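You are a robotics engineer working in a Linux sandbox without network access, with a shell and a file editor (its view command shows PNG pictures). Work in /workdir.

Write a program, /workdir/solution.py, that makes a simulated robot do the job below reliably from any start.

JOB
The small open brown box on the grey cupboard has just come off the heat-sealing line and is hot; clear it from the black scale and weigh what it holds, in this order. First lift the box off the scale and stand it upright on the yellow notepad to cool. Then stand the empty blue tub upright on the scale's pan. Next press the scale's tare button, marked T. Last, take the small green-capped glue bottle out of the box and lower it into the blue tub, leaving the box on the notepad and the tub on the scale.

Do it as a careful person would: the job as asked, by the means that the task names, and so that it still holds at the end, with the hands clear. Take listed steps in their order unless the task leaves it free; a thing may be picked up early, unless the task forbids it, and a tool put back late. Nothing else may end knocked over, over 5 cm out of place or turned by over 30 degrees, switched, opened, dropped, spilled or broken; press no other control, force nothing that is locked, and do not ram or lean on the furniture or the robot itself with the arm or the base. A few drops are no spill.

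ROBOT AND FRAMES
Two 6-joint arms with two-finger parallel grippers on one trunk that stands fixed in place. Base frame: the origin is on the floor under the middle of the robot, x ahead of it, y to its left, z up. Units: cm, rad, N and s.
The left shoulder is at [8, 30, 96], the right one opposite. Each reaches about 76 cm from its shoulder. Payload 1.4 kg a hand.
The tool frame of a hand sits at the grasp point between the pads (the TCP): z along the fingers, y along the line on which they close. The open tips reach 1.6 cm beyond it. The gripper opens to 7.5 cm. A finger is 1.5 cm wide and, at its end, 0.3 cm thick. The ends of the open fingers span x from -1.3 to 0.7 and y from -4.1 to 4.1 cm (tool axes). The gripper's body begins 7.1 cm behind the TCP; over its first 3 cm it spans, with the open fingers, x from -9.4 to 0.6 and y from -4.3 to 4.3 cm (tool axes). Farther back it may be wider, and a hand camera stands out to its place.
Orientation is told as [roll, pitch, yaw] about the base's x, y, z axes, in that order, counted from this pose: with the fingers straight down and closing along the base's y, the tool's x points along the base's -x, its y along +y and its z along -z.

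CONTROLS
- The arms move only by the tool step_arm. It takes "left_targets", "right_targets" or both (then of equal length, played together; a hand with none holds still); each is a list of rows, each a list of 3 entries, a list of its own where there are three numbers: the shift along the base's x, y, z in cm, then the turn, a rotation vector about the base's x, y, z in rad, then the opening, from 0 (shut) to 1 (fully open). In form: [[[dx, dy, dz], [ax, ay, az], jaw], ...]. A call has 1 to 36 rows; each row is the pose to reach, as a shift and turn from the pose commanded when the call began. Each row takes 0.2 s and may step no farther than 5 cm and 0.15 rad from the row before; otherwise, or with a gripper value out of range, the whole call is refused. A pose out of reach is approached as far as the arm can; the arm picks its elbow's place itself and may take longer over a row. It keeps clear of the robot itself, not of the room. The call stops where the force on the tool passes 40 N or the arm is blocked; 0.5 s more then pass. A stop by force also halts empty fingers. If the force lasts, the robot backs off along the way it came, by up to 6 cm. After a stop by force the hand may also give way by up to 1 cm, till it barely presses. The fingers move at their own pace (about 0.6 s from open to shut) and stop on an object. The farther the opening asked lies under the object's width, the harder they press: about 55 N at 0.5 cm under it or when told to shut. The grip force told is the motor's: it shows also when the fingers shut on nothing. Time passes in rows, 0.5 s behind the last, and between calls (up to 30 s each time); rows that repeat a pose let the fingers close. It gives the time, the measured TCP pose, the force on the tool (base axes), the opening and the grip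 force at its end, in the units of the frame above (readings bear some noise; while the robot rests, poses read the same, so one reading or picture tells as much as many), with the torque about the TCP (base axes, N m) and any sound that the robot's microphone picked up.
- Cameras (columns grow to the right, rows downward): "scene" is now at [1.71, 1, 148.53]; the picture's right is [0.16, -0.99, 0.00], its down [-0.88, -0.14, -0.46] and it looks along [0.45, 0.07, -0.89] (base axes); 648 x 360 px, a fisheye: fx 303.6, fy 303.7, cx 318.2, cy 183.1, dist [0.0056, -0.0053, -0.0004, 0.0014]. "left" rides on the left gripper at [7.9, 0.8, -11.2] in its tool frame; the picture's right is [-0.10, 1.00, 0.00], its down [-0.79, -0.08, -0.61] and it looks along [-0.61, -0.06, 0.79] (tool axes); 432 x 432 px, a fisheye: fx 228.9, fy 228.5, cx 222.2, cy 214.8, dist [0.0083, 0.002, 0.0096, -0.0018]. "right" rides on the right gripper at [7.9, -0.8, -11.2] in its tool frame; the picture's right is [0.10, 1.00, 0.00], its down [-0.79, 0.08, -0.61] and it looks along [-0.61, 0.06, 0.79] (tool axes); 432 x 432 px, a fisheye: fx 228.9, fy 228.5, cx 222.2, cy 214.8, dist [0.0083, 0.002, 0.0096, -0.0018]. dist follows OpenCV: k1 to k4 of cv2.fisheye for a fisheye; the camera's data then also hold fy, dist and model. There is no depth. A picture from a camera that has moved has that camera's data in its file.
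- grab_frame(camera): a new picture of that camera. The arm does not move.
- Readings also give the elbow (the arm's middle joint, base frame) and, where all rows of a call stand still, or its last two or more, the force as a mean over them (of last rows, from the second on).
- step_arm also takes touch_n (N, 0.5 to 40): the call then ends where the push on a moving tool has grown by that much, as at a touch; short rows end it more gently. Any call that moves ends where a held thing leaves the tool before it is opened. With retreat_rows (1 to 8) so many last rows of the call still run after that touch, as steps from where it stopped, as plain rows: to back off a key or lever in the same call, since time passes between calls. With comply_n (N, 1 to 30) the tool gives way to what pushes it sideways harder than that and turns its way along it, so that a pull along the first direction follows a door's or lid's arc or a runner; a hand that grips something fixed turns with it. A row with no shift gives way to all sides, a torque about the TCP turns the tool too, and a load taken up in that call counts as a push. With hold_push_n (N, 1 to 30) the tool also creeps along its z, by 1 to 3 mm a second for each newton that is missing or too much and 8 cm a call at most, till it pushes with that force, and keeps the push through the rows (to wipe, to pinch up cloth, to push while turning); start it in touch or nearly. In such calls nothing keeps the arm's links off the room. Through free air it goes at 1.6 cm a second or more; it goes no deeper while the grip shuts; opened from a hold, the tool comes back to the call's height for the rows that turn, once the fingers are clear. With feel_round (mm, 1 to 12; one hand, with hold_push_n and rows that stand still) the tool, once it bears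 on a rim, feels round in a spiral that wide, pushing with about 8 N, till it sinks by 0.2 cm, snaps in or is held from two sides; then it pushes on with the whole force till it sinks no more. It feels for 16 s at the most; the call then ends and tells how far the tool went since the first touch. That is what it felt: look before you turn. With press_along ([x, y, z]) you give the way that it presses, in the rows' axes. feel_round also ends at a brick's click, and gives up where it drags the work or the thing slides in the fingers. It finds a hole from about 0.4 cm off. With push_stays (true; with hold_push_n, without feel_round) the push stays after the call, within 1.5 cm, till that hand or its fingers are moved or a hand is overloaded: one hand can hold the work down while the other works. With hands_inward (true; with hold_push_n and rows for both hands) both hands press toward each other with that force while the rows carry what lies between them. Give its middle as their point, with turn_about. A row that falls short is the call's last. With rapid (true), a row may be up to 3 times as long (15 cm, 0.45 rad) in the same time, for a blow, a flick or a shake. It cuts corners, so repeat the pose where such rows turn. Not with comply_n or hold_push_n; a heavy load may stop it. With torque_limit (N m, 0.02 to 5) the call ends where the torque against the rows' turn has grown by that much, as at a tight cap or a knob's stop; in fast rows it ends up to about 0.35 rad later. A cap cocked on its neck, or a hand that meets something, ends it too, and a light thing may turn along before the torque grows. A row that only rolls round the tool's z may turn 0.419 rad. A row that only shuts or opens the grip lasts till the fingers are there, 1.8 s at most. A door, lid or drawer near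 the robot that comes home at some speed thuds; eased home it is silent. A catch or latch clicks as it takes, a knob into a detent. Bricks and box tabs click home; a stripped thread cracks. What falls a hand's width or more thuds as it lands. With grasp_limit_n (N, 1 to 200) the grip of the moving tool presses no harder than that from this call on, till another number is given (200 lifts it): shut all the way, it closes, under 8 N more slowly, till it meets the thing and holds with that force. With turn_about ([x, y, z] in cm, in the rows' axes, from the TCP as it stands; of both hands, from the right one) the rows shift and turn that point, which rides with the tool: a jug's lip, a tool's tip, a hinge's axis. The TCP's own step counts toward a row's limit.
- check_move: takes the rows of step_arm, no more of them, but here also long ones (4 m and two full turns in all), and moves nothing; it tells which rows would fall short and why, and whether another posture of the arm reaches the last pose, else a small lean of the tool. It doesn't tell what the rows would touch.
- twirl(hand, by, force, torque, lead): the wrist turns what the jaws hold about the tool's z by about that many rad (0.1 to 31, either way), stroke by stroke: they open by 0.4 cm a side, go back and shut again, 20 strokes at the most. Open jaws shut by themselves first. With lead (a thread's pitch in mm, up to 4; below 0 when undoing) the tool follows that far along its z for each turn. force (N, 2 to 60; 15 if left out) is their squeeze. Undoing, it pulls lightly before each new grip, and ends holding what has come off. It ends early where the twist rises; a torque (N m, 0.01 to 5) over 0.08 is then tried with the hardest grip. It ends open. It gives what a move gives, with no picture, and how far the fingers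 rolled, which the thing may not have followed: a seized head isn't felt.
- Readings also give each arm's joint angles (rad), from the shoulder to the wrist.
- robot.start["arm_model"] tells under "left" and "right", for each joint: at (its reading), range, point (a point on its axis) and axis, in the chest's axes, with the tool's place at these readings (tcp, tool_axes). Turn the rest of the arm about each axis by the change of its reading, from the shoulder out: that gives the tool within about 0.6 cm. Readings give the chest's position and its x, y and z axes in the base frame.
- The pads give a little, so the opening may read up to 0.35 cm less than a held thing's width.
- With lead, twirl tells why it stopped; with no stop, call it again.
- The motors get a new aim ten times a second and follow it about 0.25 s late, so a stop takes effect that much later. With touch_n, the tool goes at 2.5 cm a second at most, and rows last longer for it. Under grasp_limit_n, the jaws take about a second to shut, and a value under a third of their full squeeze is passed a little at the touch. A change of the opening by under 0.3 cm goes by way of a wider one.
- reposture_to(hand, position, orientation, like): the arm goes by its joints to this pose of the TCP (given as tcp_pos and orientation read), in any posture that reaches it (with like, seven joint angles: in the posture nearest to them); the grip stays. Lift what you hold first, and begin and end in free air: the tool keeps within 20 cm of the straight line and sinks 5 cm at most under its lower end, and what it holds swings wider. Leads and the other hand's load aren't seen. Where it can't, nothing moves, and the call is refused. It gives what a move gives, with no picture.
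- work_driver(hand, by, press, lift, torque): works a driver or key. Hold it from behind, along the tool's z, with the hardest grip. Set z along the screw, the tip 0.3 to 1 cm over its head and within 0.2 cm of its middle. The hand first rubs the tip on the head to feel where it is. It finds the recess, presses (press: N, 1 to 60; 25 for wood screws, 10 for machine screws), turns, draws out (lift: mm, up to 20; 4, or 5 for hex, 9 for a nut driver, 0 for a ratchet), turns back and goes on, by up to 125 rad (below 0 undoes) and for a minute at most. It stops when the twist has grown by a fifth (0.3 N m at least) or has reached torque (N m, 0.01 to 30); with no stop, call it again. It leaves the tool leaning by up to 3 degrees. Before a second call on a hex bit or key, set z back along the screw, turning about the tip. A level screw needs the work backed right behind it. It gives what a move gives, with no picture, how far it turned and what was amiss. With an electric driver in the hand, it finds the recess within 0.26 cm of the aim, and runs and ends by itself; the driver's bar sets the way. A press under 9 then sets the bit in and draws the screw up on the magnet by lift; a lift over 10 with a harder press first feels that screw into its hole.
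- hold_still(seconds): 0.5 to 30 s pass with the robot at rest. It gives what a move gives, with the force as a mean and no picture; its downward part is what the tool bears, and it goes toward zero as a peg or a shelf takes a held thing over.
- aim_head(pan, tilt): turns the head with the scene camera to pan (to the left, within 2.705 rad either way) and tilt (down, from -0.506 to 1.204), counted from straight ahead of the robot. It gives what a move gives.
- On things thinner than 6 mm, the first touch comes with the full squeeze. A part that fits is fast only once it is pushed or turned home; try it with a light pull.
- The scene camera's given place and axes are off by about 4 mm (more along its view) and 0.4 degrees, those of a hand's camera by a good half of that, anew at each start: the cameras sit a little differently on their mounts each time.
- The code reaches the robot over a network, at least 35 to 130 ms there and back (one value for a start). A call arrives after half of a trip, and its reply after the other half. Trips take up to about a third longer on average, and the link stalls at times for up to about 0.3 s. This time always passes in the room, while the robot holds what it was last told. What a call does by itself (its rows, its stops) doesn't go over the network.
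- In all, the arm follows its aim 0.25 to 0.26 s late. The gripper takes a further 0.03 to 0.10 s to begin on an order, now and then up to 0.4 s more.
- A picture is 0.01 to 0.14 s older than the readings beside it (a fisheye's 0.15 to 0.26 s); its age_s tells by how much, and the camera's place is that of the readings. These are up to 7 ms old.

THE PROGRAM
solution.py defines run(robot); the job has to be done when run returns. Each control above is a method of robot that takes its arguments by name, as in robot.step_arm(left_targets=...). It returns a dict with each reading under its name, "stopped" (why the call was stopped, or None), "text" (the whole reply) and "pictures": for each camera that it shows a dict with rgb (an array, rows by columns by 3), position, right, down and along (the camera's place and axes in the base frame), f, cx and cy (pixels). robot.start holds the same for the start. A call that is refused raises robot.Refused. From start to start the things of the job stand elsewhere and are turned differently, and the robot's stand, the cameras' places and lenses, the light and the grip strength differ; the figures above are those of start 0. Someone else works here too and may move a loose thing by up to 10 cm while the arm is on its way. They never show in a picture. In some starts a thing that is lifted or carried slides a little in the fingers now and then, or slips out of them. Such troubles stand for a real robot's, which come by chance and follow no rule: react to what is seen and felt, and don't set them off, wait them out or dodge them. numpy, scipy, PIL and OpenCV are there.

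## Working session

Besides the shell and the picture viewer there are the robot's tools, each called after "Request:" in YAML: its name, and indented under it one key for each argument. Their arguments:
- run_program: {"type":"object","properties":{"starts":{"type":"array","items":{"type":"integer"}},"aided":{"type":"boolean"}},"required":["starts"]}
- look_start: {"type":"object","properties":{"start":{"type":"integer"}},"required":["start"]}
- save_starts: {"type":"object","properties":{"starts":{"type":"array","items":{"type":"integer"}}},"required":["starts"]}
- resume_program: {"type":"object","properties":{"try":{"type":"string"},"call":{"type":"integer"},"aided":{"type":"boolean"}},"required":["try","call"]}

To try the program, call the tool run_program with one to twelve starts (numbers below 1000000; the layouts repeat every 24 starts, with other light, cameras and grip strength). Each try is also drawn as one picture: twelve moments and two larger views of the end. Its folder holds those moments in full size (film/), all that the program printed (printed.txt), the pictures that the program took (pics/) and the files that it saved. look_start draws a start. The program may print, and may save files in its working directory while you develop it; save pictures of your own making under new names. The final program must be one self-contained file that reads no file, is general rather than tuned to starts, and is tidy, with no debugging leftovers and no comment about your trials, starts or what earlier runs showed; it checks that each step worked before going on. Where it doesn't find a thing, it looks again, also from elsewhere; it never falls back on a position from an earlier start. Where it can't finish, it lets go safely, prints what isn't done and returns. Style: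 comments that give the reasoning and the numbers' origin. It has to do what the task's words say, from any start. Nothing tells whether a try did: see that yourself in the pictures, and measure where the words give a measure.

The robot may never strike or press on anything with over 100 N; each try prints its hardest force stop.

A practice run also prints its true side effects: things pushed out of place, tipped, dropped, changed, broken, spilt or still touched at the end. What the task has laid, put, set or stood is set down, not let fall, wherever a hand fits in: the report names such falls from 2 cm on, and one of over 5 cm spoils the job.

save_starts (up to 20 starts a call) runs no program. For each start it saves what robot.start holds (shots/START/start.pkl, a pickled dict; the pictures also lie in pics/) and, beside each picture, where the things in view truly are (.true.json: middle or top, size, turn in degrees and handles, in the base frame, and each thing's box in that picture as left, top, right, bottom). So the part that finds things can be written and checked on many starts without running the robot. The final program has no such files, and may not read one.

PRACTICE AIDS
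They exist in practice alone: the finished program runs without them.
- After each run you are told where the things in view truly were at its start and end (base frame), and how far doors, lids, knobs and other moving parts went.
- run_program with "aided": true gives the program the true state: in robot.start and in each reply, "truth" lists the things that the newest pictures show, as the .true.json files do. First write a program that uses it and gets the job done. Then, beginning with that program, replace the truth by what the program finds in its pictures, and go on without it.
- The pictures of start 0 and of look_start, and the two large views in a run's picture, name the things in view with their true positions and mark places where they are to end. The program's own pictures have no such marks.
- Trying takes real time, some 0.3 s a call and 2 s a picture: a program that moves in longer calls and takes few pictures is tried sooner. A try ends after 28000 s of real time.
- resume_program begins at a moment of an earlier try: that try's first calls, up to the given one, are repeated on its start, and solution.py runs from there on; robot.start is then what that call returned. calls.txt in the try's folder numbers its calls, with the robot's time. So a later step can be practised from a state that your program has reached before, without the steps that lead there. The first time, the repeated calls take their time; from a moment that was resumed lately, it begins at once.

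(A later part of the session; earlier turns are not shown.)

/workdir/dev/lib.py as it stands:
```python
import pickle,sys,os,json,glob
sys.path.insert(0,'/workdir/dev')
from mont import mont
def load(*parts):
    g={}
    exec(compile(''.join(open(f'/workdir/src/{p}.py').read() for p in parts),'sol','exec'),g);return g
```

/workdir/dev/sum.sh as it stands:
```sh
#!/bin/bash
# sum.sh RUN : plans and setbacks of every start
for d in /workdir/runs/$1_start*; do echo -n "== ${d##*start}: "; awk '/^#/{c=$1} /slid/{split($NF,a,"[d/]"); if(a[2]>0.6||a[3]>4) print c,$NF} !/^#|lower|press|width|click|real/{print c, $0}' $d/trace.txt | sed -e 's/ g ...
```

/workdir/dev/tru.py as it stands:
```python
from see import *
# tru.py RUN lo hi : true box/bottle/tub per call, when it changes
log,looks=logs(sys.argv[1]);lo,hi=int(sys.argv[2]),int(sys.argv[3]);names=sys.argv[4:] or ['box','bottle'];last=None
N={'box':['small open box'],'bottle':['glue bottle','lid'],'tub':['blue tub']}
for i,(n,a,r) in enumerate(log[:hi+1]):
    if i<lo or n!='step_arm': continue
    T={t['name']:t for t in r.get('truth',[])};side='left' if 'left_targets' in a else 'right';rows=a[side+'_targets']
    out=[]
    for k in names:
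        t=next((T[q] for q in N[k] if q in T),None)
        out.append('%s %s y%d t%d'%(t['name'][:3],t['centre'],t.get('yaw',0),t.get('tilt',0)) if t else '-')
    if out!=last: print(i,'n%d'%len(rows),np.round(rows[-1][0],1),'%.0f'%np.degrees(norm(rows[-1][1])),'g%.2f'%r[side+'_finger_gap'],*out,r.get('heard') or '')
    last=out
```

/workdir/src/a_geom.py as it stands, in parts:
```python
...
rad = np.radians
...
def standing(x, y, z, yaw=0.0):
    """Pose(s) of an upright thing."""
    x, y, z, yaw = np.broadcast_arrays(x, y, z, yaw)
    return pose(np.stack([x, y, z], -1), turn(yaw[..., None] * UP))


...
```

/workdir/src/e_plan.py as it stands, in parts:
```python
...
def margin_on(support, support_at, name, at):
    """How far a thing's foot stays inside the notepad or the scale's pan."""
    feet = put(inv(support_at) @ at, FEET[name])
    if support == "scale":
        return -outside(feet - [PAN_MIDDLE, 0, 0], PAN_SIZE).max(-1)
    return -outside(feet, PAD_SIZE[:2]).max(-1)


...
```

Request:
run_program:
  starts: [412,413,414,415,416,417,418,419,420,421,422,423]
  aided: true

```text
start 412: the program ran to its end; ended at 344 s after 230 calls; force stops 0; side effects: none; picture: runs/023_start412/film.png
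truly, at the start (base frame, cm): small open box middle [64.8, -4.1, 89.9], turned 0.0 degrees; notepad middle [62.4, -34.3, 82.4], turned 44.0 degrees; blue tub middle [74.3, 27.1, 86.4], turned 70.0 degrees; kitchen scale pan top [64.8, -4.1, 83.8], turned -90.0 degrees; kitchen scale tare button middle [54.4, -9.6, 83.9], slid to -0.0 (shut 0.0, open 0.2); glue bottle middle [64.8, -4.1, 89.4], turned 0.0 degrees; blue tray top [74.3, 27.1, 82.4], turned 70.0 degrees; crossed-out label middle [57.0, 19.1, 82.1], turned 0.0 degrees; right grey cupboard door middle [47.7, -27.3, 65.0], turned to 0.0 degrees (shut 0.0, open 108.0); shipping label middle [57.0, 13.7, 82.0], turned 0.0 degrees; left grey cupboard door middle [47.7, 27.3, 65.0], turned to 0.0 degrees (shut 0.0, open 108.0); label backing sheet middle [57.0, 11.0, 82.0], turned 0.0 degrees; shipping label middle [57.0, 8.3, 82.0], turned 0.0 degrees; sponge middle [64.5, 50.8, 83.6]; shipping label middle [57.0, 2.9, 82.0], turned 0.0 degrees; kitchen scale middle [63.0, -4.1, 82.9], turned -90.0 degrees
truly, at the end (base frame, cm): small open box middle [62.5, -34.1, 88.9], turned -65.0 degrees; notepad middle [62.4, -34.3, 82.4], turned 44.0 degrees; blue tub middle [65.5, -4.3, 88.2], turned 49.0 degrees; kitchen scale pan top [64.8, -4.1, 83.8], turned -90.0 degrees; kitchen scale tare button middle [54.4, -9.6, 83.9], slid to -0.0 (shut 0.0, open 0.2); glue bottle middle [64.0, -5.5, 89.5], turned -73.0 degrees; blue tray top [65.5, -4.3, 84.2], turned 49.0 degrees; sponge middle [64.5, 50.8, 83.6]; crossed-out label middle [57.0, 19.1, 82.1], turned 0.0 degrees
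truly, parts that move: kitchen scale tare button slides from 0 (shut) to 2 (open) mm: -0 at the start, -0 to 2 on the way, -0 at the end; right grey cupboard door turns from 0 (shut) to 108 (open) degrees: 0 at the start, 0 to 0 on the way, 0 at the end; left grey cupboard door turns from 0 (shut) to 108 (open) degrees: 0 at the start, 0 to 0 on the way, 0 at the end

start 413: the program ran to its end; ended at 358 s after 241 calls; force stops 0; side effects: none; picture: runs/023_start413/film.png
truly, at the start (base frame, cm): small open box middle [64.8, 13.4, 89.9], turned 0.0 degrees; notepad middle [62.9, -12.6, 82.4], turned 96.0 degrees; blue tub middle [68.8, 36.1, 86.4], turned -72.0 degrees; kitchen scale pan top [64.8, 13.4, 83.8], turned -90.0 degrees; kitchen scale tare button middle [54.4, 7.9, 83.9], slid to -0.0 (shut 0.0, open 0.2); glue bottle middle [64.8, 13.4, 89.4], turned 0.0 degrees; blue tray top [68.8, 36.1, 82.4], turned -72.0 degrees; label backing sheet middle [57.0, 31.0, 82.0], turned 0.0 degrees; shipping label middle [57.0, 28.3, 82.1], turned 0.0 degrees; shipping label middle [57.0, 33.7, 82.1], turned 0.0 degrees; shipping label middle [57.0, 22.9, 82.1], turned 0.0 degrees; crossed-out label middle [57.0, 39.1, 82.1], turned 0.0 degrees; kitchen scale middle [63.0, 13.4, 82.9], turned -90.0 degrees; left grey cupboard door middle [47.7, 47.3, 65.0], turned to 0.0 degrees (shut 0.0, open 108.0); lid middle [64.8, 13.4, 94.0], turned 0.0 degrees; right grey cupboard door middle [47.7, -7.3, 65.0], turned to 0.0 degrees (shut 0.0, open 108.0)
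truly, at the end (base frame, cm): small open box middle [58.0, -13.3, 88.9], turned -41.0 degrees; notepad middle [62.9, -12.6, 82.4], turned 96.0 degrees; blue tub middle [64.9, 13.5, 88.2], turned -95.0 degrees; kitchen scale pan top [64.8, 13.4, 83.8], turned -90.0 degrees; kitchen scale tare button middle [54.4, 7.9, 83.9], slid to -0.0 (shut 0.0, open 0.2); glue bottle middle [64.9, 13.4, 89.5], turned -15.0 degrees; blue tray top [64.9, 13.5, 84.2], turned -95.0 degrees; crossed-out label middle [57.0, 39.1, 82.1], turned 0.0 degrees; shipping label middle [57.0, 33.7, 82.1], turned 0.0 degrees; label backing sheet middle [57.0, 31.0, 82.0], turned 0.0 degrees; shipping label middle [57.0, 28.3, 82.1], turned 0.0 degrees; shipping label middle [57.0, 22.9, 82.1], turned 0.0 degrees; left grey cupboard door middle [47.7, 47.3, 65.0], turned to 0.0 degrees (shut 0.0, open 108.0); lid middle [64.9, 13.4, 94.1], turned -15.0 degrees
truly, parts that move: kitchen scale tare button slides from 0 (shut) to 2 (open) mm: -0 at the start, -0 to 2 on the way, -0 at the end; left grey cupboard door turns from 0 (shut) to 108 (open) degrees: 0 at the start, 0 to 0 on the way, 0 at the end; right grey cupboard door turns from 0 (shut) to 108 (open) degrees: 0 at the start, 0 to 0 on the way, 0 at the end

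start 414: the program ran to its end; ended at 320 s after 221 calls; force stops 0; side effects: none; picture: runs/023_start414/film.png
truly, at the start (base frame, cm): small open box middle [64.8, -3.3, 89.9], turned 0.0 degrees; notepad middle [79.0, -28.1, 82.4], turned 91.0 degrees; blue tub middle [71.8, 27.1, 86.4], turned 66.0 degrees; kitchen scale pan top [64.8, -3.3, 83.8], turned -90.0 degrees; kitchen scale tare button middle [54.4, -8.8, 83.9], slid to -0.0 (shut 0.0, open 0.2); glue bottle middle [64.8, -3.3, 89.4], turned 0.0 degrees; blue tray top [71.8, 27.1, 82.4], turned 66.0 degrees; crossed-out label middle [57.0, 19.1, 82.1], turned 0.0 degrees; shipping label middle [57.0, 13.7, 82.0], turned 0.0 degrees; right grey cupboard door middle [47.7, -27.3, 65.0], turned to 0.0 degrees (shut 0.0, open 108.0); left grey cupboard door middle [47.7, 27.3, 65.0], turned to 0.0 degrees (shut 0.0, open 108.0); label backing sheet middle [57.0, 11.0, 82.0], turned 0.0 degrees; shipping label middle [57.0, 8.3, 82.0], turned 0.0 degrees; shipping label middle [57.0, 2.9, 82.0], turned 0.0 degrees; sponge middle [64.5, 50.8, 83.6]; kitchen scale middle [63.0, -3.3, 82.9], turned -90.0 degrees
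truly, at the end (base frame, cm): small open box middle [74.7, -28.2, 88.9], turned 1.0 degrees; notepad middle [79.0, -28.1, 82.4], turned 91.0 degrees; blue tub middle [65.1, -3.3, 88.2], turned 48.0 degrees; kitchen scale pan top [64.8, -3.3, 83.8], turned -90.0 degrees; kitchen scale tare button middle [54.4, -8.8, 83.9], slid to -0.0 (shut 0.0, open 0.2); glue bottle middle [65.8, -3.0, 89.5], turned 18.0 degrees; blue tray top [65.1, -3.3, 84.2], turned 48.0 degrees; sponge middle [64.5, 50.8, 83.6]; crossed-out label middle [57.0, 19.1, 82.0], turned 0.0 degrees; shipping label middle [57.0, 13.7, 82.0], turned 0.0 degrees; right grey cupboard door middle [47.7, -27.3, 65.0], turned to 0.0 degrees (shut 0.0, open 108.0)
truly, parts that move: kitchen scale tare button slides from 0 (shut) to 2 (open) mm: -0 at the start, -0 to 2 on the way, -0 at the end; right grey cupboard door turns from 0 (shut) to 108 (open) degrees: 0 at the start, 0 to 0 on the way, 0 at the end; left grey cupboard door turns from 0 (shut) to 108 (open) degrees: 0 at the start, 0 to 0 on the way, 0 at the end

start 415: the program ran to its end; ended at 417 s after 272 calls; force stops 0; side effects: none; picture: runs/023_start415/film.png
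truly, at the start (base frame, cm): small open box middle [64.8, 12.6, 89.9], turned 0.0 degrees; notepad middle [64.3, -19.5, 82.4], turned 13.0 degrees; blue tub middle [74.7, 39.6, 86.4], turned -108.0 degrees; kitchen scale pan top [64.8, 12.6, 83.8], turned -90.0 degrees; kitchen scale tare button middle [54.4, 7.1, 83.9], slid to -0.0 (shut 0.0, open 0.2); glue bottle middle [64.8, 12.6, 89.4], turned 0.0 degrees; shipping label middle [57.0, 28.7, 82.0], turned 0.0 degrees; crossed-out label middle [57.0, 34.1, 82.0], turned 0.0 degrees; label backing sheet middle [57.0, 26.0, 82.0], turned 0.0 degrees; shipping label middle [57.0, 23.3, 82.0], turned 0.0 degrees; left grey cupboard door middle [47.7, 42.3, 65.0], turned to 0.0 degrees (shut 0.0, open 108.0); kitchen scale middle [63.0, 12.6, 82.9], turned -90.0 degrees; right grey cupboard door middle [47.7, -12.3, 65.0], turned to 0.0 degrees (shut 0.0, open 108.0); lid middle [64.8, 12.6, 94.0], turned 0.0 degrees; sponge middle [64.5, 65.8, 83.6]
truly, at the end (base frame, cm): small open box middle [59.8, -14.8, 88.9], turned -66.0 degrees; notepad middle [64.3, -19.5, 82.4], turned 13.0 degrees; blue tub middle [65.3, 12.5, 88.2], turned -91.0 degrees; kitchen scale pan top [64.8, 12.6, 83.8], turned -90.0 degrees; kitchen scale tare button middle [54.4, 7.1, 83.9], slid to -0.0 (shut 0.0, open 0.2); glue bottle middle [65.8, 12.7, 89.5], turned -41.0 degrees; blue tray top [65.3, 12.5, 84.2], turned -91.0 degrees; crossed-out label middle [57.0, 34.1, 82.0], turned 0.0 degrees; shipping label middle [57.0, 28.7, 82.0], turned 0.0 degrees; label backing sheet middle [57.0, 26.0, 82.0], turned 0.0 degrees; shipping label middle [57.0, 23.3, 82.0], turned 0.0 degrees; sponge middle [64.5, 65.8, 83.6]; left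 grey cupboard door middle [47.7, 42.3, 65.0], turned to 0.0 degrees (shut 0.0, open 108.0)
truly, parts that move: kitchen scale tare button slides from 0 (shut) to 2 (open) mm: -0 at the start, -0 to 2 on the way, -0 at the end; left grey cupboard door turns from 0 (shut) to 108 (open) degrees: 0 at the start, 0 to 0 on the way, 0 at the end; right grey cupboard door turns from 0 (shut) to 108 (open) degrees: 0 at the start, 0 to 0 on the way, 0 at the end

start 416: the program ran to its end; ended at 437 s after 257 calls; force stops 0; side effects: none; picture: runs/023_start416/film.png
truly, at the start (base frame, cm): small open box middle [64.8, 14.1, 89.9], turned 0.0 degrees; notepad middle [65.5, -19.0, 82.4], turned 1.0 degrees; blue tub middle [72.6, 37.2, 86.4], turned 140.0 degrees; kitchen scale pan top [64.8, 14.1, 83.8], turned -90.0 degrees; kitchen scale tare button middle [54.4, 8.6, 83.9], slid to -0.0 (shut 0.0, open 0.2); glue bottle middle [64.8, 14.1, 89.4], turned 0.0 degrees; blue tray top [72.6, 37.2, 82.4], turned 140.0 degrees; shipping label middle [57.0, 28.7, 82.0], turned 0.0 degrees; crossed-out label middle [57.0, 34.1, 82.0], turned 0.0 degrees; label backing sheet middle [57.0, 26.0, 82.0], turned 0.0 degrees; shipping label middle [57.0, 23.3, 82.0], turned 0.0 degrees; left grey cupboard door middle [47.7, 42.3, 65.0], turned to 0.0 degrees (shut 0.0, open 108.0); kitchen scale middle [63.0, 14.1, 82.9], turned -90.0 degrees; right grey cupboard door middle [47.7, -12.3, 65.0], turned to 0.0 degrees (shut 0.0, open 108.0); lid middle [64.8, 14.1, 94.0], turned 0.0 degrees; sponge middle [64.5, 65.8, 83.6]
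truly, at the end (base frame, cm): small open box middle [63.7, -11.4, 88.9], turned -10.0 degrees; notepad middle [65.5, -19.0, 82.4], turned 1.0 degrees; blue tub middle [65.5, 14.0, 88.2], turned 177.0 degrees; kitchen scale pan top [64.8, 14.1, 83.8], turned -90.0 degrees; kitchen scale tare button middle [54.4, 8.6, 83.9], slid to -0.0 (shut 0.0, open 0.2); glue bottle middle [62.4, 13.3, 89.5], turned 38.0 degrees; blue tray top [65.5, 14.0, 84.2], turned 177.0 degrees; crossed-out label middle [57.0, 34.1, 82.0], turned 0.0 degrees; shipping label middle [57.0, 28.7, 82.0], turned 0.0 degrees; label backing sheet middle [57.0, 26.0, 82.0], turned 0.0 degrees; shipping label middle [57.0, 23.3, 82.0], turned 0.0 degrees; sponge middle [64.5, 65.8, 83.6]
truly, parts that move: kitchen scale tare button slides from 0 (shut) to 2 (open) mm: -0 at the start, -0 to 2 on the way, -0 at the end; left grey cupboard door turns from 0 (shut) to 108 (open) degrees: 0 at the start, 0 to 0 on the way, 0 at the end; right grey cupboard door turns from 0 (shut) to 108 (open) degrees: 0 at the start, 0 to 0 on the way, 0 at the end

start 417: the program ran to its end; ended at 317 s after 226 calls; force stops 0; side effects: none; picture: runs/023_start417/film.png
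truly, at the start (base frame, cm): small open box middle [64.8, 18.3, 89.9], turned 0.0 degrees; notepad middle [71.8, -8.6, 82.4], turned -109.0 degrees; blue tub middle [67.3, 41.6, 86.4], turned 113.0 degrees; kitchen scale pan top [64.8, 18.3, 83.8], turned -90.0 degrees; kitchen scale tare button middle [54.4, 12.8, 83.9], slid to -0.0 (shut 0.0, open 0.2); blue tray top [67.3, 41.6, 82.4], turned 113.0 degrees; shipping label middle [57.0, 27.9, 82.1], turned 0.0 degrees; shipping label middle [57.0, 33.3, 82.1], turned 0.0 degrees; label backing sheet middle [57.0, 36.0, 82.0], turned 0.0 degrees; shipping label middle [57.0, 38.7, 82.1], turned 0.0 degrees; crossed-out label middle [57.0, 44.1, 82.1], turned 0.0 degrees; kitchen scale middle [63.0, 18.3, 82.9], turned -90.0 degrees; lid middle [64.8, 18.3, 94.0], turned 0.0 degrees; left grey cupboard door middle [47.7, 52.3, 65.0], turned to 0.0 degrees (shut 0.0, open 108.0); right grey cupboard door middle [47.7, -2.3, 65.0], turned to 0.0 degrees (shut 0.0, open 108.0)
truly, at the end (base frame, cm): small open box middle [67.5, -2.3, 88.9], turned -19.0 degrees; notepad middle [71.8, -8.6, 82.4], turned -109.0 degrees; blue tub middle [65.5, 18.2, 88.2], turned 89.0 degrees; kitchen scale pan top [64.8, 18.3, 83.8], turned -90.0 degrees; kitchen scale tare button middle [54.4, 12.8, 83.9], slid to -0.0 (shut 0.0, open 0.2); glue bottle middle [66.0, 18.3, 89.5], turned -11.0 degrees; blue tray top [65.5, 18.3, 84.2], turned 89.0 degrees; crossed-out label middle [57.0, 44.1, 82.1], turned 0.0 degrees; shipping label middle [57.0, 38.7, 82.1], turned 0.0 degrees; label backing sheet middle [57.0, 36.0, 82.0], turned 0.0 degrees; shipping label middle [57.0, 33.3, 82.1], turned 0.0 degrees; shipping label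 middle [57.0, 27.9, 82.1], turned 0.0 degrees; lid middle [66.0, 18.3, 94.1], turned -11.0 degrees
truly, parts that move: kitchen scale tare button slides from 0 (shut) to 2 (open) mm: -0 at the start, -0 to 2 on the way, -0 at the end; left grey cupboard door turns from 0 (shut) to 108 (open) degrees: 0 at the start, 0 to 0 on the way, 0 at the end; right grey cupboard door turns from 0 (shut) to 108 (open) degrees: 0 at the start, 0 to 0 on the way, 0 at the end

start 418: the program ran to its end; ended at 375 s after 234 calls; force stops 0; side effects: none; picture: runs/023_start418/film.png
truly, at the start (base frame, cm): small open box middle [64.8, 12.7, 89.9], turned 0.0 degrees; notepad middle [74.1, -10.6, 82.4], turned -84.0 degrees; blue tub middle [72.8, 40.7, 86.4], turned -138.0 degrees; kitchen scale pan top [64.8, 12.7, 83.8], turned -90.0 degrees; kitchen scale tare button middle [54.4, 7.2, 83.9], slid to -0.0 (shut 0.0, open 0.2); label backing sheet middle [57.0, 31.0, 82.0], turned 0.0 degrees; shipping label middle [57.0, 28.3, 82.1], turned 0.0 degrees; shipping label middle [57.0, 33.7, 82.1], turned 0.0 degrees; shipping label middle [57.0, 22.9, 82.1], turned 0.0 degrees; crossed-out label middle [57.0, 39.1, 82.1], turned 0.0 degrees; kitchen scale middle [63.0, 12.7, 82.9], turned -90.0 degrees; left grey cupboard door middle [47.7, 47.3, 65.0], turned to 0.0 degrees (shut 0.0, open 108.0); lid middle [64.8, 12.7, 93.9], turned 0.0 degrees; right grey cupboard door middle [47.7, -7.3, 65.0], turned to 0.0 degrees (shut 0.0, open 108.0)
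truly, at the end (base frame, cm): small open box middle [71.2, -10.9, 88.9], turned 15.0 degrees; notepad middle [74.1, -10.6, 82.4], turned -84.0 degrees; blue tub middle [65.6, 12.6, 88.2], turned 179.0 degrees; kitchen scale pan top [64.8, 12.7, 83.8], turned -90.0 degrees; kitchen scale tare button middle [54.4, 7.2, 83.9], slid to -0.0 (shut 0.0, open 0.2); glue bottle middle [62.7, 12.5, 89.5], turned 40.0 degrees; blue tray top [65.6, 12.6, 84.2], turned 179.0 degrees; crossed-out label middle [57.0, 39.1, 82.1], turned 0.0 degrees; shipping label middle [57.0, 33.7, 82.1], turned 0.0 degrees; label backing sheet middle [57.0, 31.0, 82.0], turned 0.0 degrees; shipping label middle [57.0, 28.3, 82.1], turned 0.0 degrees; shipping label middle [57.0, 22.9, 82.1], turned 0.0 degrees; left grey cupboard door middle [47.7, 47.3, 65.0], turned to 0.0 degrees (shut 0.0, open 108.0)
truly, parts that move: kitchen scale tare button slides from 0 (shut) to 2 (open) mm: -0 at the start, -0 to 2 on the way, -0 at the end; left grey cupboard door turns from 0 (shut) to 108 (open) degrees: 0 at the start, 0 to 0 on the way, 0 at the end; right grey cupboard door turns from 0 (shut) to 108 (open) degrees: 0 at the start, 0 to 0 on the way, 0 at the end

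start 419: the program ran to its end; ended at 500 s after 337 calls; force stops 0; side effects: none; picture: runs/023_start419/film.png
truly, at the start (base frame, cm): small open box middle [64.8, 14.7, 89.9], turned 0.0 degrees; notepad middle [76.5, -10.8, 82.4], turned -96.0 degrees; blue tub middle [68.8, 43.9, 86.4], turned -7.0 degrees; kitchen scale pan top [64.8, 14.7, 83.8], turned -90.0 degrees; kitchen scale tare button middle [54.4, 9.2, 83.9], slid to -0.0 (shut 0.0, open 0.2); glue bottle middle [64.8, 14.7, 89.4], turned 0.0 degrees; blue tray top [68.8, 43.9, 82.4], turned -7.0 degrees; label backing sheet middle [57.0, 31.0, 82.0], turned 0.0 degrees; shipping label middle [57.0, 28.3, 82.0], turned 0.0 degrees; shipping label middle [57.0, 33.7, 82.1], turned 0.0 degrees; shipping label middle [57.0, 22.9, 82.0], turned 0.0 degrees; crossed-out label middle [57.0, 39.1, 82.1], turned 0.0 degrees; kitchen scale middle [63.0, 14.7, 82.9], turned -90.0 degrees; lid middle [64.8, 14.7, 94.0], turned 0.0 degrees; left grey cupboard door middle [47.7, 47.3, 65.0], turned to 0.0 degrees (shut 0.0, open 108.0); right grey cupboard door middle [47.7, -7.3, 65.0], turned to 0.0 degrees (shut 0.0, open 108.0)
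truly, at the end (base frame, cm): small open box middle [72.1, -12.4, 88.9], turned 4.0 degrees; notepad middle [76.5, -10.8, 82.4], turned -96.0 degrees; blue tub middle [65.2, 15.0, 88.2], turned 2.0 degrees; kitchen scale pan top [64.8, 14.7, 83.8], turned -90.0 degrees; kitchen scale tare button middle [54.4, 9.2, 83.9], slid to -0.0 (shut 0.0, open 0.2); glue bottle middle [65.4, 14.9, 89.5], turned 51.0 degrees; blue tray top [65.1, 15.0, 84.2], turned 2.0 degrees; crossed-out label middle [57.0, 39.1, 82.1], turned 0.0 degrees; shipping label middle [57.0, 33.7, 82.0], turned 0.0 degrees; label backing sheet middle [57.0, 31.0, 82.0], turned 0.0 degrees; shipping label middle [57.0, 28.3, 82.0], turned 0.0 degrees; shipping label middle [57.0, 22.9, 82.0], turned 0.0 degrees
truly, parts that move: kitchen scale tare button slides from 0 (shut) to 2 (open) mm: -0 at the start, -0 to 2 on the way, -0 at the end; left grey cupboard door turns from 0 (shut) to 108 (open) degrees: 0 at the start, 0 to 0 on the way, 0 at the end; right grey cupboard door turns from 0 (shut) to 108 (open) degrees: 0 at the start, 0 to 0 on the way, 0 at the end

start 420: the program ran to its end; ended at 355 s after 236 calls; force stops 0; side effects: none; picture: runs/023_start420/film.png
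truly, at the start (base frame, cm): small open box middle [64.8, 17.3, 89.9], turned 0.0 degrees; notepad middle [65.8, -18.6, 82.4], turned 2.0 degrees; blue tub middle [72.9, 43.4, 86.4], turned 110.0 degrees; kitchen scale pan top [64.8, 17.3, 83.8], turned -90.0 degrees; kitchen scale tare button middle [54.4, 11.8, 83.9], slid to -0.0 (shut 0.0, open 0.2); glue bottle middle [64.8, 17.3, 89.4], turned 0.0 degrees; shipping label middle [57.0, 28.3, 82.0], turned 0.0 degrees; label backing sheet middle [57.0, 31.0, 82.0], turned 0.0 degrees; shipping label middle [57.0, 33.7, 82.0], turned 0.0 degrees; shipping label middle [57.0, 22.9, 82.0], turned 0.0 degrees; crossed-out label middle [57.0, 39.1, 82.0], turned 0.0 degrees; kitchen scale middle [63.0, 17.3, 82.9], turned -90.0 degrees; lid middle [64.8, 17.3, 94.0], turned 0.0 degrees; left grey cupboard door middle [47.7, 47.3, 65.0], turned to 0.0 degrees (shut 0.0, open 108.0); right grey cupboard door middle [47.7, -7.3, 65.0], turned to 0.0 degrees (shut 0.0, open 108.0)
truly, at the end (base frame, cm): small open box middle [63.0, -12.7, 88.9], turned -48.0 degrees; notepad middle [65.8, -18.6, 82.4], turned 2.0 degrees; blue tub middle [64.6, 18.1, 88.2], turned 91.0 degrees; kitchen scale pan top [64.8, 17.3, 83.8], turned -90.0 degrees; kitchen scale tare button middle [54.4, 11.8, 83.9], slid to -0.0 (shut 0.0, open 0.2); glue bottle middle [63.6, 18.6, 89.5], turned -9.0 degrees; blue tray top [64.6, 18.1, 84.2], turned 91.0 degrees; crossed-out label middle [57.0, 39.1, 82.0], turned 0.0 degrees; shipping label middle [57.0, 33.7, 82.0], turned 0.0 degrees; label backing sheet middle [57.0, 31.0, 82.0], turned 0.0 degrees; shipping label middle [57.0, 28.3, 82.0], turned 0.0 degrees; lid middle [63.6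, 18.6, 94.1], turned -9.0 degrees; left grey cupboard door middle [47.7, 47.3, 65.0], turned to 0.0 degrees (shut 0.0, open 108.0); kitchen scale middle [63.0, 17.3, 82.9], turned -90.0 degrees
truly, parts that move: kitchen scale tare button slides from 0 (shut) to 2 (open) mm: -0 at the start, -0 to 2 on the way, -0 at the end; left grey cupboard door turns from 0 (shut) to 108 (open) degrees: 0 at the start, 0 to 0 on the way, 0 at the end; right grey cupboard door turns from 0 (shut) to 108 (open) degrees: 0 at the start, 0 to 0 on the way, 0 at the end

start 421: the program ran to its end; ended at 346 s after 222 calls; force stops 0; side effects: none; picture: runs/023_start421/film.png
truly, at the start (base frame, cm): small open box middle [64.8, 10.7, 89.9], turned 0.0 degrees; notepad middle [75.5, -17.5, 82.4], turned -13.0 degrees; blue tub middle [75.2, 32.6, 86.4], turned 96.0 degrees; kitchen scale pan top [64.8, 10.7, 83.8], turned -90.0 degrees; kitchen scale tare button middle [54.4, 5.2, 83.9], slid to -0.0 (shut 0.0, open 0.2); glue bottle middle [64.8, 10.7, 89.4], turned 0.0 degrees; blue tray top [75.2, 32.6, 82.4], turned 96.0 degrees; shipping label middle [57.0, 28.7, 82.0], turned 0.0 degrees; label backing sheet middle [57.0, 26.0, 82.0], turned 0.0 degrees; crossed-out label middle [57.0, 34.1, 82.1], turned 0.0 degrees; shipping label middle [57.0, 23.3, 82.0], turned 0.0 degrees; left grey cupboard door middle [47.7, 42.3, 65.0], turned to 0.0 degrees (shut 0.0, open 108.0); right grey cupboard door middle [47.7, -12.3, 65.0], turned to 0.0 degrees (shut 0.0, open 108.0); kitchen scale middle [63.0, 10.7, 82.9], turned -90.0 degrees; lid middle [64.8, 10.7, 94.0], turned 0.0 degrees; sponge middle [64.5, 65.8, 83.6]
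truly, at the end (base frame, cm): small open box middle [75.4, -22.4, 88.9], turned 7.0 degrees; notepad middle [75.5, -17.5, 82.4], turned -13.0 degrees; blue tub middle [65.5, 10.4, 88.2], turned 77.0 degrees; kitchen scale pan top [64.8, 10.7, 83.8], turned -90.0 degrees; kitchen scale tare button middle [54.4, 5.2, 83.9], slid to -0.0 (shut 0.0, open 0.2); glue bottle middle [65.4, 7.7, 89.5], turned 27.0 degrees; blue tray top [65.5, 10.4, 84.2], turned 77.0 degrees; crossed-out label middle [57.0, 34.1, 82.1], turned 0.0 degrees; shipping label middle [57.0, 28.7, 82.0], turned 0.0 degrees; label backing sheet middle [57.0, 26.0, 82.0], turned 0.0 degrees; shipping label middle [57.0, 23.3, 82.0], turned 0.0 degrees; shipping label middle [57.0, 17.9, 82.0], turned 0.0 degrees; left grey cupboard door middle [47.7, 42.3, 65.0], turned to 0.0 degrees (shut 0.0, open 108.0); sponge middle [64.5, 65.8, 83.6]
truly, parts that move: kitchen scale tare button slides from 0 (shut) to 2 (open) mm: -0 at the start, -0 to 2 on the way, -0 at the end; left grey cupboard door turns from 0 (shut) to 108 (open) degrees: 0 at the start, 0 to 0 on the way, 0 at the end; right grey cupboard door turns from 0 (shut) to 108 (open) degrees: 0 at the start, 0 to 0 on the way, 0 at the end

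start 422: the program ran to its end; ended at 325 s after 226 calls; force stops 0; side effects: none; picture: runs/023_start422/film.png
truly, at the start (base frame, cm): small open box middle [64.8, 17.5, 89.9], turned 0.0 degrees; notepad middle [64.8, -7.9, 82.4], turned 108.0 degrees; blue tub middle [73.8, 45.7, 86.4], turned -123.0 degrees; kitchen scale pan top [64.8, 17.5, 83.8], turned -90.0 degrees; kitchen scale tare button middle [54.4, 12.0, 83.9], slid to -0.0 (shut 0.0, open 0.2); glue bottle middle [64.8, 17.5, 89.4], turned 0.0 degrees; shipping label middle [57.0, 28.3, 82.0], turned 0.0 degrees; label backing sheet middle [57.0, 31.0, 82.0], turned 0.0 degrees; shipping label middle [57.0, 33.7, 82.0], turned 0.0 degrees; crossed-out label middle [57.0, 39.1, 82.0], turned 0.0 degrees; kitchen scale middle [63.0, 17.5, 82.9], turned -90.0 degrees; lid middle [64.8, 17.5, 94.0], turned 0.0 degrees; left grey cupboard door middle [47.7, 47.3, 65.0], turned to 0.0 degrees (shut 0.0, open 108.0); right grey cupboard door middle [47.7, -7.3, 65.0], turned to 0.0 degrees (shut 0.0, open 108.0)
truly, at the end (base frame, cm): small open box middle [59.3, -10.5, 88.9], turned -52.0 degrees; notepad middle [64.8, -7.9, 82.4], turned 108.0 degrees; blue tub middle [65.6, 17.3, 88.2], turned -180.0 degrees; kitchen scale pan top [64.8, 17.5, 83.8], turned -90.0 degrees; kitchen scale tare button middle [54.4, 12.0, 83.9], slid to -0.0 (shut 0.0, open 0.2); glue bottle middle [66.3, 17.3, 89.5], turned -10.0 degrees; blue tray top [65.6, 17.3, 84.2], turned -180.0 degrees; crossed-out label middle [57.0, 39.1, 82.0], turned 0.0 degrees; shipping label middle [57.0, 33.7, 82.0], turned 0.0 degrees; label backing sheet middle [57.0, 31.0, 82.0], turned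 0.0 degrees; shipping label middle [57.0, 28.3, 82.0], turned 0.0 degrees; lid middle [66.3, 17.3, 94.1], turned -10.0 degrees
truly, parts that move: kitchen scale tare button slides from 0 (shut) to 2 (open) mm: -0 at the start, -0 to 2 on the way, -0 at the end; left grey cupboard door turns from 0 (shut) to 108 (open) degrees: 0 at the start, 0 to 0 on the way, 0 at the end; right grey cupboard door turns from 0 (shut) to 108 (open) degrees: 0 at the start, 0 to 0 on the way, 0 at the end

start 423: the program ran to its end; ended at 347 s after 242 calls; force stops 0; side effects: none; picture: runs/023_start423/film.png
truly, at the start (base frame, cm): small open box middle [64.8, -2.0, 89.9], turned 0.0 degrees; notepad middle [68.7, -35.7, 82.4], turned 86.0 degrees; blue tub middle [73.9, 31.2, 86.4], turned -70.0 degrees; kitchen scale pan top [64.8, -2.0, 83.8], turned -90.0 degrees; kitchen scale tare button middle [54.4, -7.5, 83.9], slid to -0.0 (shut 0.0, open 0.2); blue tray top [73.9, 31.2, 82.4], turned -70.0 degrees; crossed-out label middle [57.0, 19.1, 82.0], turned 0.0 degrees; right grey cupboard door middle [47.7, -27.3, 65.0], turned to 0.0 degrees (shut 0.0, open 108.0); shipping label middle [57.0, 13.7, 82.0], turned 0.0 degrees; left grey cupboard door middle [47.7, 27.3, 65.0], turned to 0.0 degrees (shut 0.0, open 108.0); label backing sheet middle [57.0, 11.0, 82.0], turned 0.0 degrees; shipping label middle [57.0, 8.3, 82.0], turned 0.0 degrees; sponge middle [64.5, 50.8, 83.6]; shipping label middle [57.0, 2.9, 82.0], turned 0.0 degrees; kitchen scale middle [63.0, -2.0, 82.9], turned -90.0 degrees; lid middle [64.8, -2.0, 94.0], turned 0.0 degrees
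truly, at the end (base frame, cm): small open box middle [68.7, -35.9, 88.9], turned -4.0 degrees; notepad middle [68.7, -35.7, 82.4], turned 86.0 degrees; blue tub middle [65.4, -2.2, 88.2], turned -91.0 degrees; kitchen scale pan top [64.8, -2.0, 83.8], turned -90.0 degrees; kitchen scale tare button middle [54.4, -7.5, 83.9], slid to -0.0 (shut 0.0, open 0.2); glue bottle middle [65.4, -2.3, 89.5], turned 29.0 degrees; blue tray top [65.4, -2.2, 84.2], turned -91.0 degrees; sponge middle [64.5, 50.8, 83.6]; crossed-out label middle [57.0, 19.1, 82.0], turned 0.0 degrees
truly, parts that move: kitchen scale tare button slides from 0 (shut) to 2 (open) mm: -0 at the start, -0 to 2 on the way, -0 at the end; right grey cupboard door turns from 0 (shut) to 108 (open) degrees: 0 at the start, 0 to 0 on the way, 0 at the end; left grey cupboard door turns from 0 (shut) to 108 (open) degrees: 0 at the start, 0 to 0 on the way, 0 at the end
```

```bash
cd /workdir/dev; export OMP_NUM_THREADS=1; cp -r ../src ../src_old5; ./sum.sh 023; python3 gaps.py 023 | cut -c1-200; cat > endchk.py <<'E'
"""margins of the end states, from the reported truth in the logs"""
from see import *
for d in sorted(sum([glob.glob('/workdir/runs/%s_start*'%r) for r in sys.argv[1:]],[])):
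    log,looks=pickle.load(open(d+'/log.pkl','rb'));T={}
    for nm,a,r in log: T.update({t['name']:t for t in r.get('truth',[])})
    st=lambda n,dy=0:standing(*T[n]['centre'][:2],0,rad(T[n]['yaw']+dy))
    print(d[-3:],'box %.1f tub %.1f'%(margin_on('pad',st('notepad',90),'box',st('small open box')),margin_on('scale',st('kitchen scale',90),'tub',st('blue tub'))),end=' | ')
E
python3 endchk.py 022 023
```

```text
== 412: #26 box Rg2.9p48|#87 tub Lg3.8p64|#173 bottle Rg5.0p48|#230 DONE
== 413: #26 box Lg2.9p56|#86 tub Lg3.8p48|#176 bottle Lg3.4p59|#241 DONE
== 414: #26 box Rg2.9p60|#86 tub Lg3.8p60|#163 bottle Rg3.4p59|#221 DONE
== 415: #26 box Lg2.9p64|#81 tub Lg3.8p60|#164 bottle Rg5.0p44|#218 bottle Lg5.0p64|#272 DONE
== 416: #26 box Lg2.9p68|#83 tub Lg3.8p68|#89 SB: The tub is not where it was.|#99 tub Lg3.8p68|#105 SB: The tub is not where it was.|#116 tub Lg3.8p72|#205 bottle Rg3.4p67|#257 DONE
== 417: #26 box Lg2.9p64|#84 tub Lg3.8p52|#170 bottle Lg3.4p65|#226 DONE
== 418: #26 box Rg2.9p76|#83 SB: The tub is not where it was.|#93 tub Lg3.8p68|#180 bottle Rg3.4p67|#234 DONE
== 419: #26 box Lg2.9p68|#81 box Rg2.9p64|#143 tub Lg3.8p56|#232 bottle Rg3.4p64|#287 bottle Lg5.0p72|#337 DONE
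== 420: #26 box Lg2.9p64|#81 SB: The tub is not where it was.|#91 tub Lg3.8p56|#176 bottle Lg3.4p64|#220 slid0.4/9|#236 DONE
== 421: #26 box Rg2.9p72|#86 tub Lg3.8p60|#170 bottle Rg3.4p64|#222 DONE
== 422: #26 box Lg2.9p60|#84 tub Lg3.8p68|#115 slid0.8/2|#168 bottle Lg3.4p60|#226 DONE
== 423: #26 box Rg2.9p56|#85 tub Lg3.8p64|#89 SB: The tub is not where it was.|#99 tub Lg3.8p60|#190 bottle Rg3.4p60|#242 DONE
023_start412 gap 0.21 F 53 
023_start413 gap 0.23 F 52 
023_start414 gap 0.23 F 56 
023_start415 gap 0.21 F 52 
023_start416 gap 0.21 F 58 
023_start417 gap 0.23 F 56 
023_start418 gap 0.19 F 51 
023_start419 gap 0.20 F 50 
023_start420 gap 0.21 F 54 
023_start421 gap 0.19 F 50 
023_start422 gap 0.21 F 60 
023_start423 gap 0.23 F 52 
315 box 1.5 tub 0.7 | 400 box 5.1 tub 1.4 | 401 box 2.1 tub 0.9 | 402 box 3.5 tub 0.6 | 403 box 2.5 tub 0.8 | 404 box 1.3 tub 1.3 | 405 box 2.5 tub 0.2 | 406 box 2.6 tub 0.3 | 407 box 3.3 tub 1.5 | 408 box 1.2 tub 1.5 | 409 box 5.0 tub 0.7 | 410 box 1.3 tub 1.4 | 412 box 4.3 tub 0.2 | 413 box 2.5 tub 1.3 | 414 box 4.0 tub 0.6 | 415 box 1.9 tub 1.5 | 416 box 1.7 tub 0.5 | 417 box 1.8 tub 1.5 | 418 box 4.9 tub 0.5 | 419 box 3.3 tub 0.9 | 420 box 0.6 tub 0.8 | 421 box 2.0 tub 0.8 | 422 box 2.2 tub 0.6 | 423 box 6.2 tub 1.4 | 
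```

```bash
cd /workdir/dev; export OMP_NUM_THREADS=1; cut -c1-200 ../runs/023_start416/trace.txt | grep -v "lower\|press" | awk '/^#7[0-9]/{p=1} /^#13[0-9]/{p=0} p'; python3 tru.py 416 80 118 tub 2>&1 | cut -c1-150 | awk '{k=$0; sub(/^[0-9]+ [^ ]+/,"",k)} k!=last{print} {last=k}' | head -20; echo; cut -c1-200 ../runs/023_start420/trace.txt | grep -v "press" | awk '/^#(4[0-9]) /{p=1} /^#(7[0-9]) /{p=0} /^#(11[0-9]|20[0-9]) /{p=1} /^#(14[0-9]) /{p=0} p||/PLAN/'
```

```text
#78 - box[61:95](-0.2 0.1 -0.0)
#83 l dh1.1/0.6 box[61:93,0:0](-0.2 0.1 -0.0) lag[-0.2  0.   0.4] off[31.87 28.99  3.89]/63
PLAN tub left > [64.6 14.3 83.8] gap 3.8 pitch 68 yaw -38 grip [ 0.5 -3.5  7.4] span 47.8/43.6 price 9.8
#89 l dh0.5/1.3 tub[25:100,57:98](-0.3 -0.1 -0.0) lag[ 0.1 -0.   0.9] off[-0.11 -5.02  5.55]/1
Setback: The tub is not where it was.
#95 - tub[45:100](-0.3 -0.1 -0.0)
#99 l dh0.9/0.8 tub[20:100,119:99](-0.2 -0.1 0.0) lag[-0.1  0.1  0.6] off[-4.32  8.83  9.08]/94
PLAN tub left > [64.6 14.3 83.8] gap 3.8 pitch 68 yaw -39 grip [ 0.5 -3.5  7.4] span 50.0/43.7 price 11.7
#105 l dh0.7/1.1 tub[37:86,99:97](0.2 0.1 -0.0) lag[-0.2 -0.1  0.3] off[-3.31 -1.1   4.82]/10
Setback: The tub is not where it was.
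#112 - tub[48:100](-0.2 -0.1 -0.0)
#116 l dh0.7/1.1 tub[24:100,119:98](-0.2 -0.1 0.0) lag[-0.   0.1  0.4] off[-4.15  8.54  9.13]/92
PLAN tub left > [64.6 14.3 83.8] gap 3.8 pitch 72 yaw -42 grip [ 0.5 -3.5  8. ] span 49.6/42.6 price 12.2
#122 l dh0.3/1.1 tub[37:100,163:29](-0.2 -0.1 -0.0) lag[-0.2 -0.3  0.2] off[-3.25 -0.42  4.34]/1
#128 l dh0.5/0.7 tub[34:91,168:91](0.7 0.3 -0.0) lag[0.  0.2 0.4] off[-2.69 -0.84  2.5 ]/1
80 n18 [ 26.6  -5.8 -11.6] 52 g3.80 blu [72.6, 37.2, 86.4] y140 t0 
84 n34 [ 2.5 -1.3 -1.1] 47 g3.80 blu [73.2, 43.1, 86.4] y139 t0 

PLAN box left > [ 64.4 -12.4  82.8] gap 2.9 pitch 64 yaw -1 grip [-1.5 -4.  11.2] span 39.3/47.0 price 10.8
#43 l dh0.3/0.1 box[0:0,214:95](-0.1 -0.1 0.0) lag[-0.3 -0.   0.3] off[ 0.01 -0.34  0.33]/0
#50 l dh0.1/0.4 box[0:0,218:97](-0.0 -0.0 0.1 tilt2) lag[-0.3  0.  -1.8] off[ 0.11 -0.05  0.24]/0 HELD z85.35 lean2.3 gap0.21 slid0.0/1
#58 l dh0.7/0.4 box[13:100,213:94](0.2 -0.5 -0.1 tilt2) lag[-0.   0.3 -1.4] off[ 0.06 -0.09  0.27]/0 HELD z84.22 lean1.6 gap0.21 slid0.1/0
#63 l dh0.0/0.1 box[12:100,213:98](0.3 -0.5 -0.0 tilt2) bot?[0:0,0:0](0.5 -0.6 -0.0 tilt2) lag[-0.1  0.2 -1.9] off[ 0.04 -0.09  0.3 ]/0 HELD z83.47 lean1.8 gap0.21 slid0.0/0
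   lower 0.38 lag -1.80
   lower 0.07 lag -1.71
   lower 0.03 lag -1.36
   lower -0.05 lag -1.06
PLAN tub left > [65.8 18.  83.8] gap 3.8 pitch 56 yaw 16 grip [-6.1  0.5  7.6] span 47.8/39.8 price 6.6
#113 l dh0.1/0.0 tub[33:100,132:93](0.1 0.3 0.1 tilt2) lag[-0.5 -0.1 -0.6] off[-0.02  0.17  0.08]/1 HELD z84.08 lean1.6 gap0.27 slid0.0/1
#120 l dh1.4/0.9 sca[29:100,60:15](0.0 -0.0 0.0) tub[34:70,132:97](0.1 -0.8 -0.1 tilt2) lag[-0.3  0.2 -2. ] off[0.03 0.04 0.07]/1 HELD z85.29 lean2.2 gap0.27 slid0.1/0
#126 l dh0.2/0.4 sca[28:100,65:38](0.0 -0.0 0.0) tub[34:67,131:98](0.0 -0.7 -0.2) lag[-0.3  0.2 -0.2] off[0.01 0.22 0.12]/1 HELD z85.46 lean0.4 gap0.27 slid0.2/0
   lower 1.20 lag -0.24
   lower 0.88 lag -0.14
   lower 0.52 lag -0.08
   lower 0.06 lag -0.15
   lower -0.29 lag -0.09
   lower -0.39 lag 0.24
   lower -0.37 lag 0.67
PLAN bottle left > [66.  18.7 84.2] gap 3.4 pitch 64 yaw -48 grip [-0.5  0.  11. ] span 49.8/40.2 price 6.1
#206 l dh0.6/0.7 bot[0:0,104:90](0.3 -0.5 0.2 tilt6) lag[ 0.1 -0.2 -1.4] off[-0.18 -0.   -0.42]/2 HELD z95.85 lean8.6 gap2.53 slid0.2/3
#212 l dh0.9/0.9 bot[8:50,150:84](0.1 0.0 0.0 tilt4) lag[ 0.  -0.2 -1.3] off[-0.12  0.04 -0.34]/1 HELD z92.95 lean4.0 gap2.53 slid0.2/3
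#220 l dh0.4/0.7 bot[0:0,54:90](0.5 -0.1 0.3) lag[-0.1  0.1  0.6] off[-0.38  0.09 -0.49]/8 HELD z86.07 lean8.4 gap2.53 slid0.4/9
   lower 1.07 lag 0.35
   lower 0.60 lag 0.30
   lower 0.12 lag 0.24
   lower 0.06 lag 0.59
   lower 0.00 lag 0.95
#236 - bot[23:100](-0.1 -0.0 -0.0)
DONE
real 775 s, own 50 s
```

```bash
cd /workdir/dev; export OMP_NUM_THREADS=1; python3 see.py 416 105 122 >/dev/null; cp z.png z1.png; python3 see.py 420 120 220 > /dev/null; cp z.png z2.png; python3 -c "
import cv2,numpy as np
cv2.imwrite('z.png',np.vstack([cv2.imread('z1.png'),cv2.imread('z2.png')]))"
```

```text
(no output)
```

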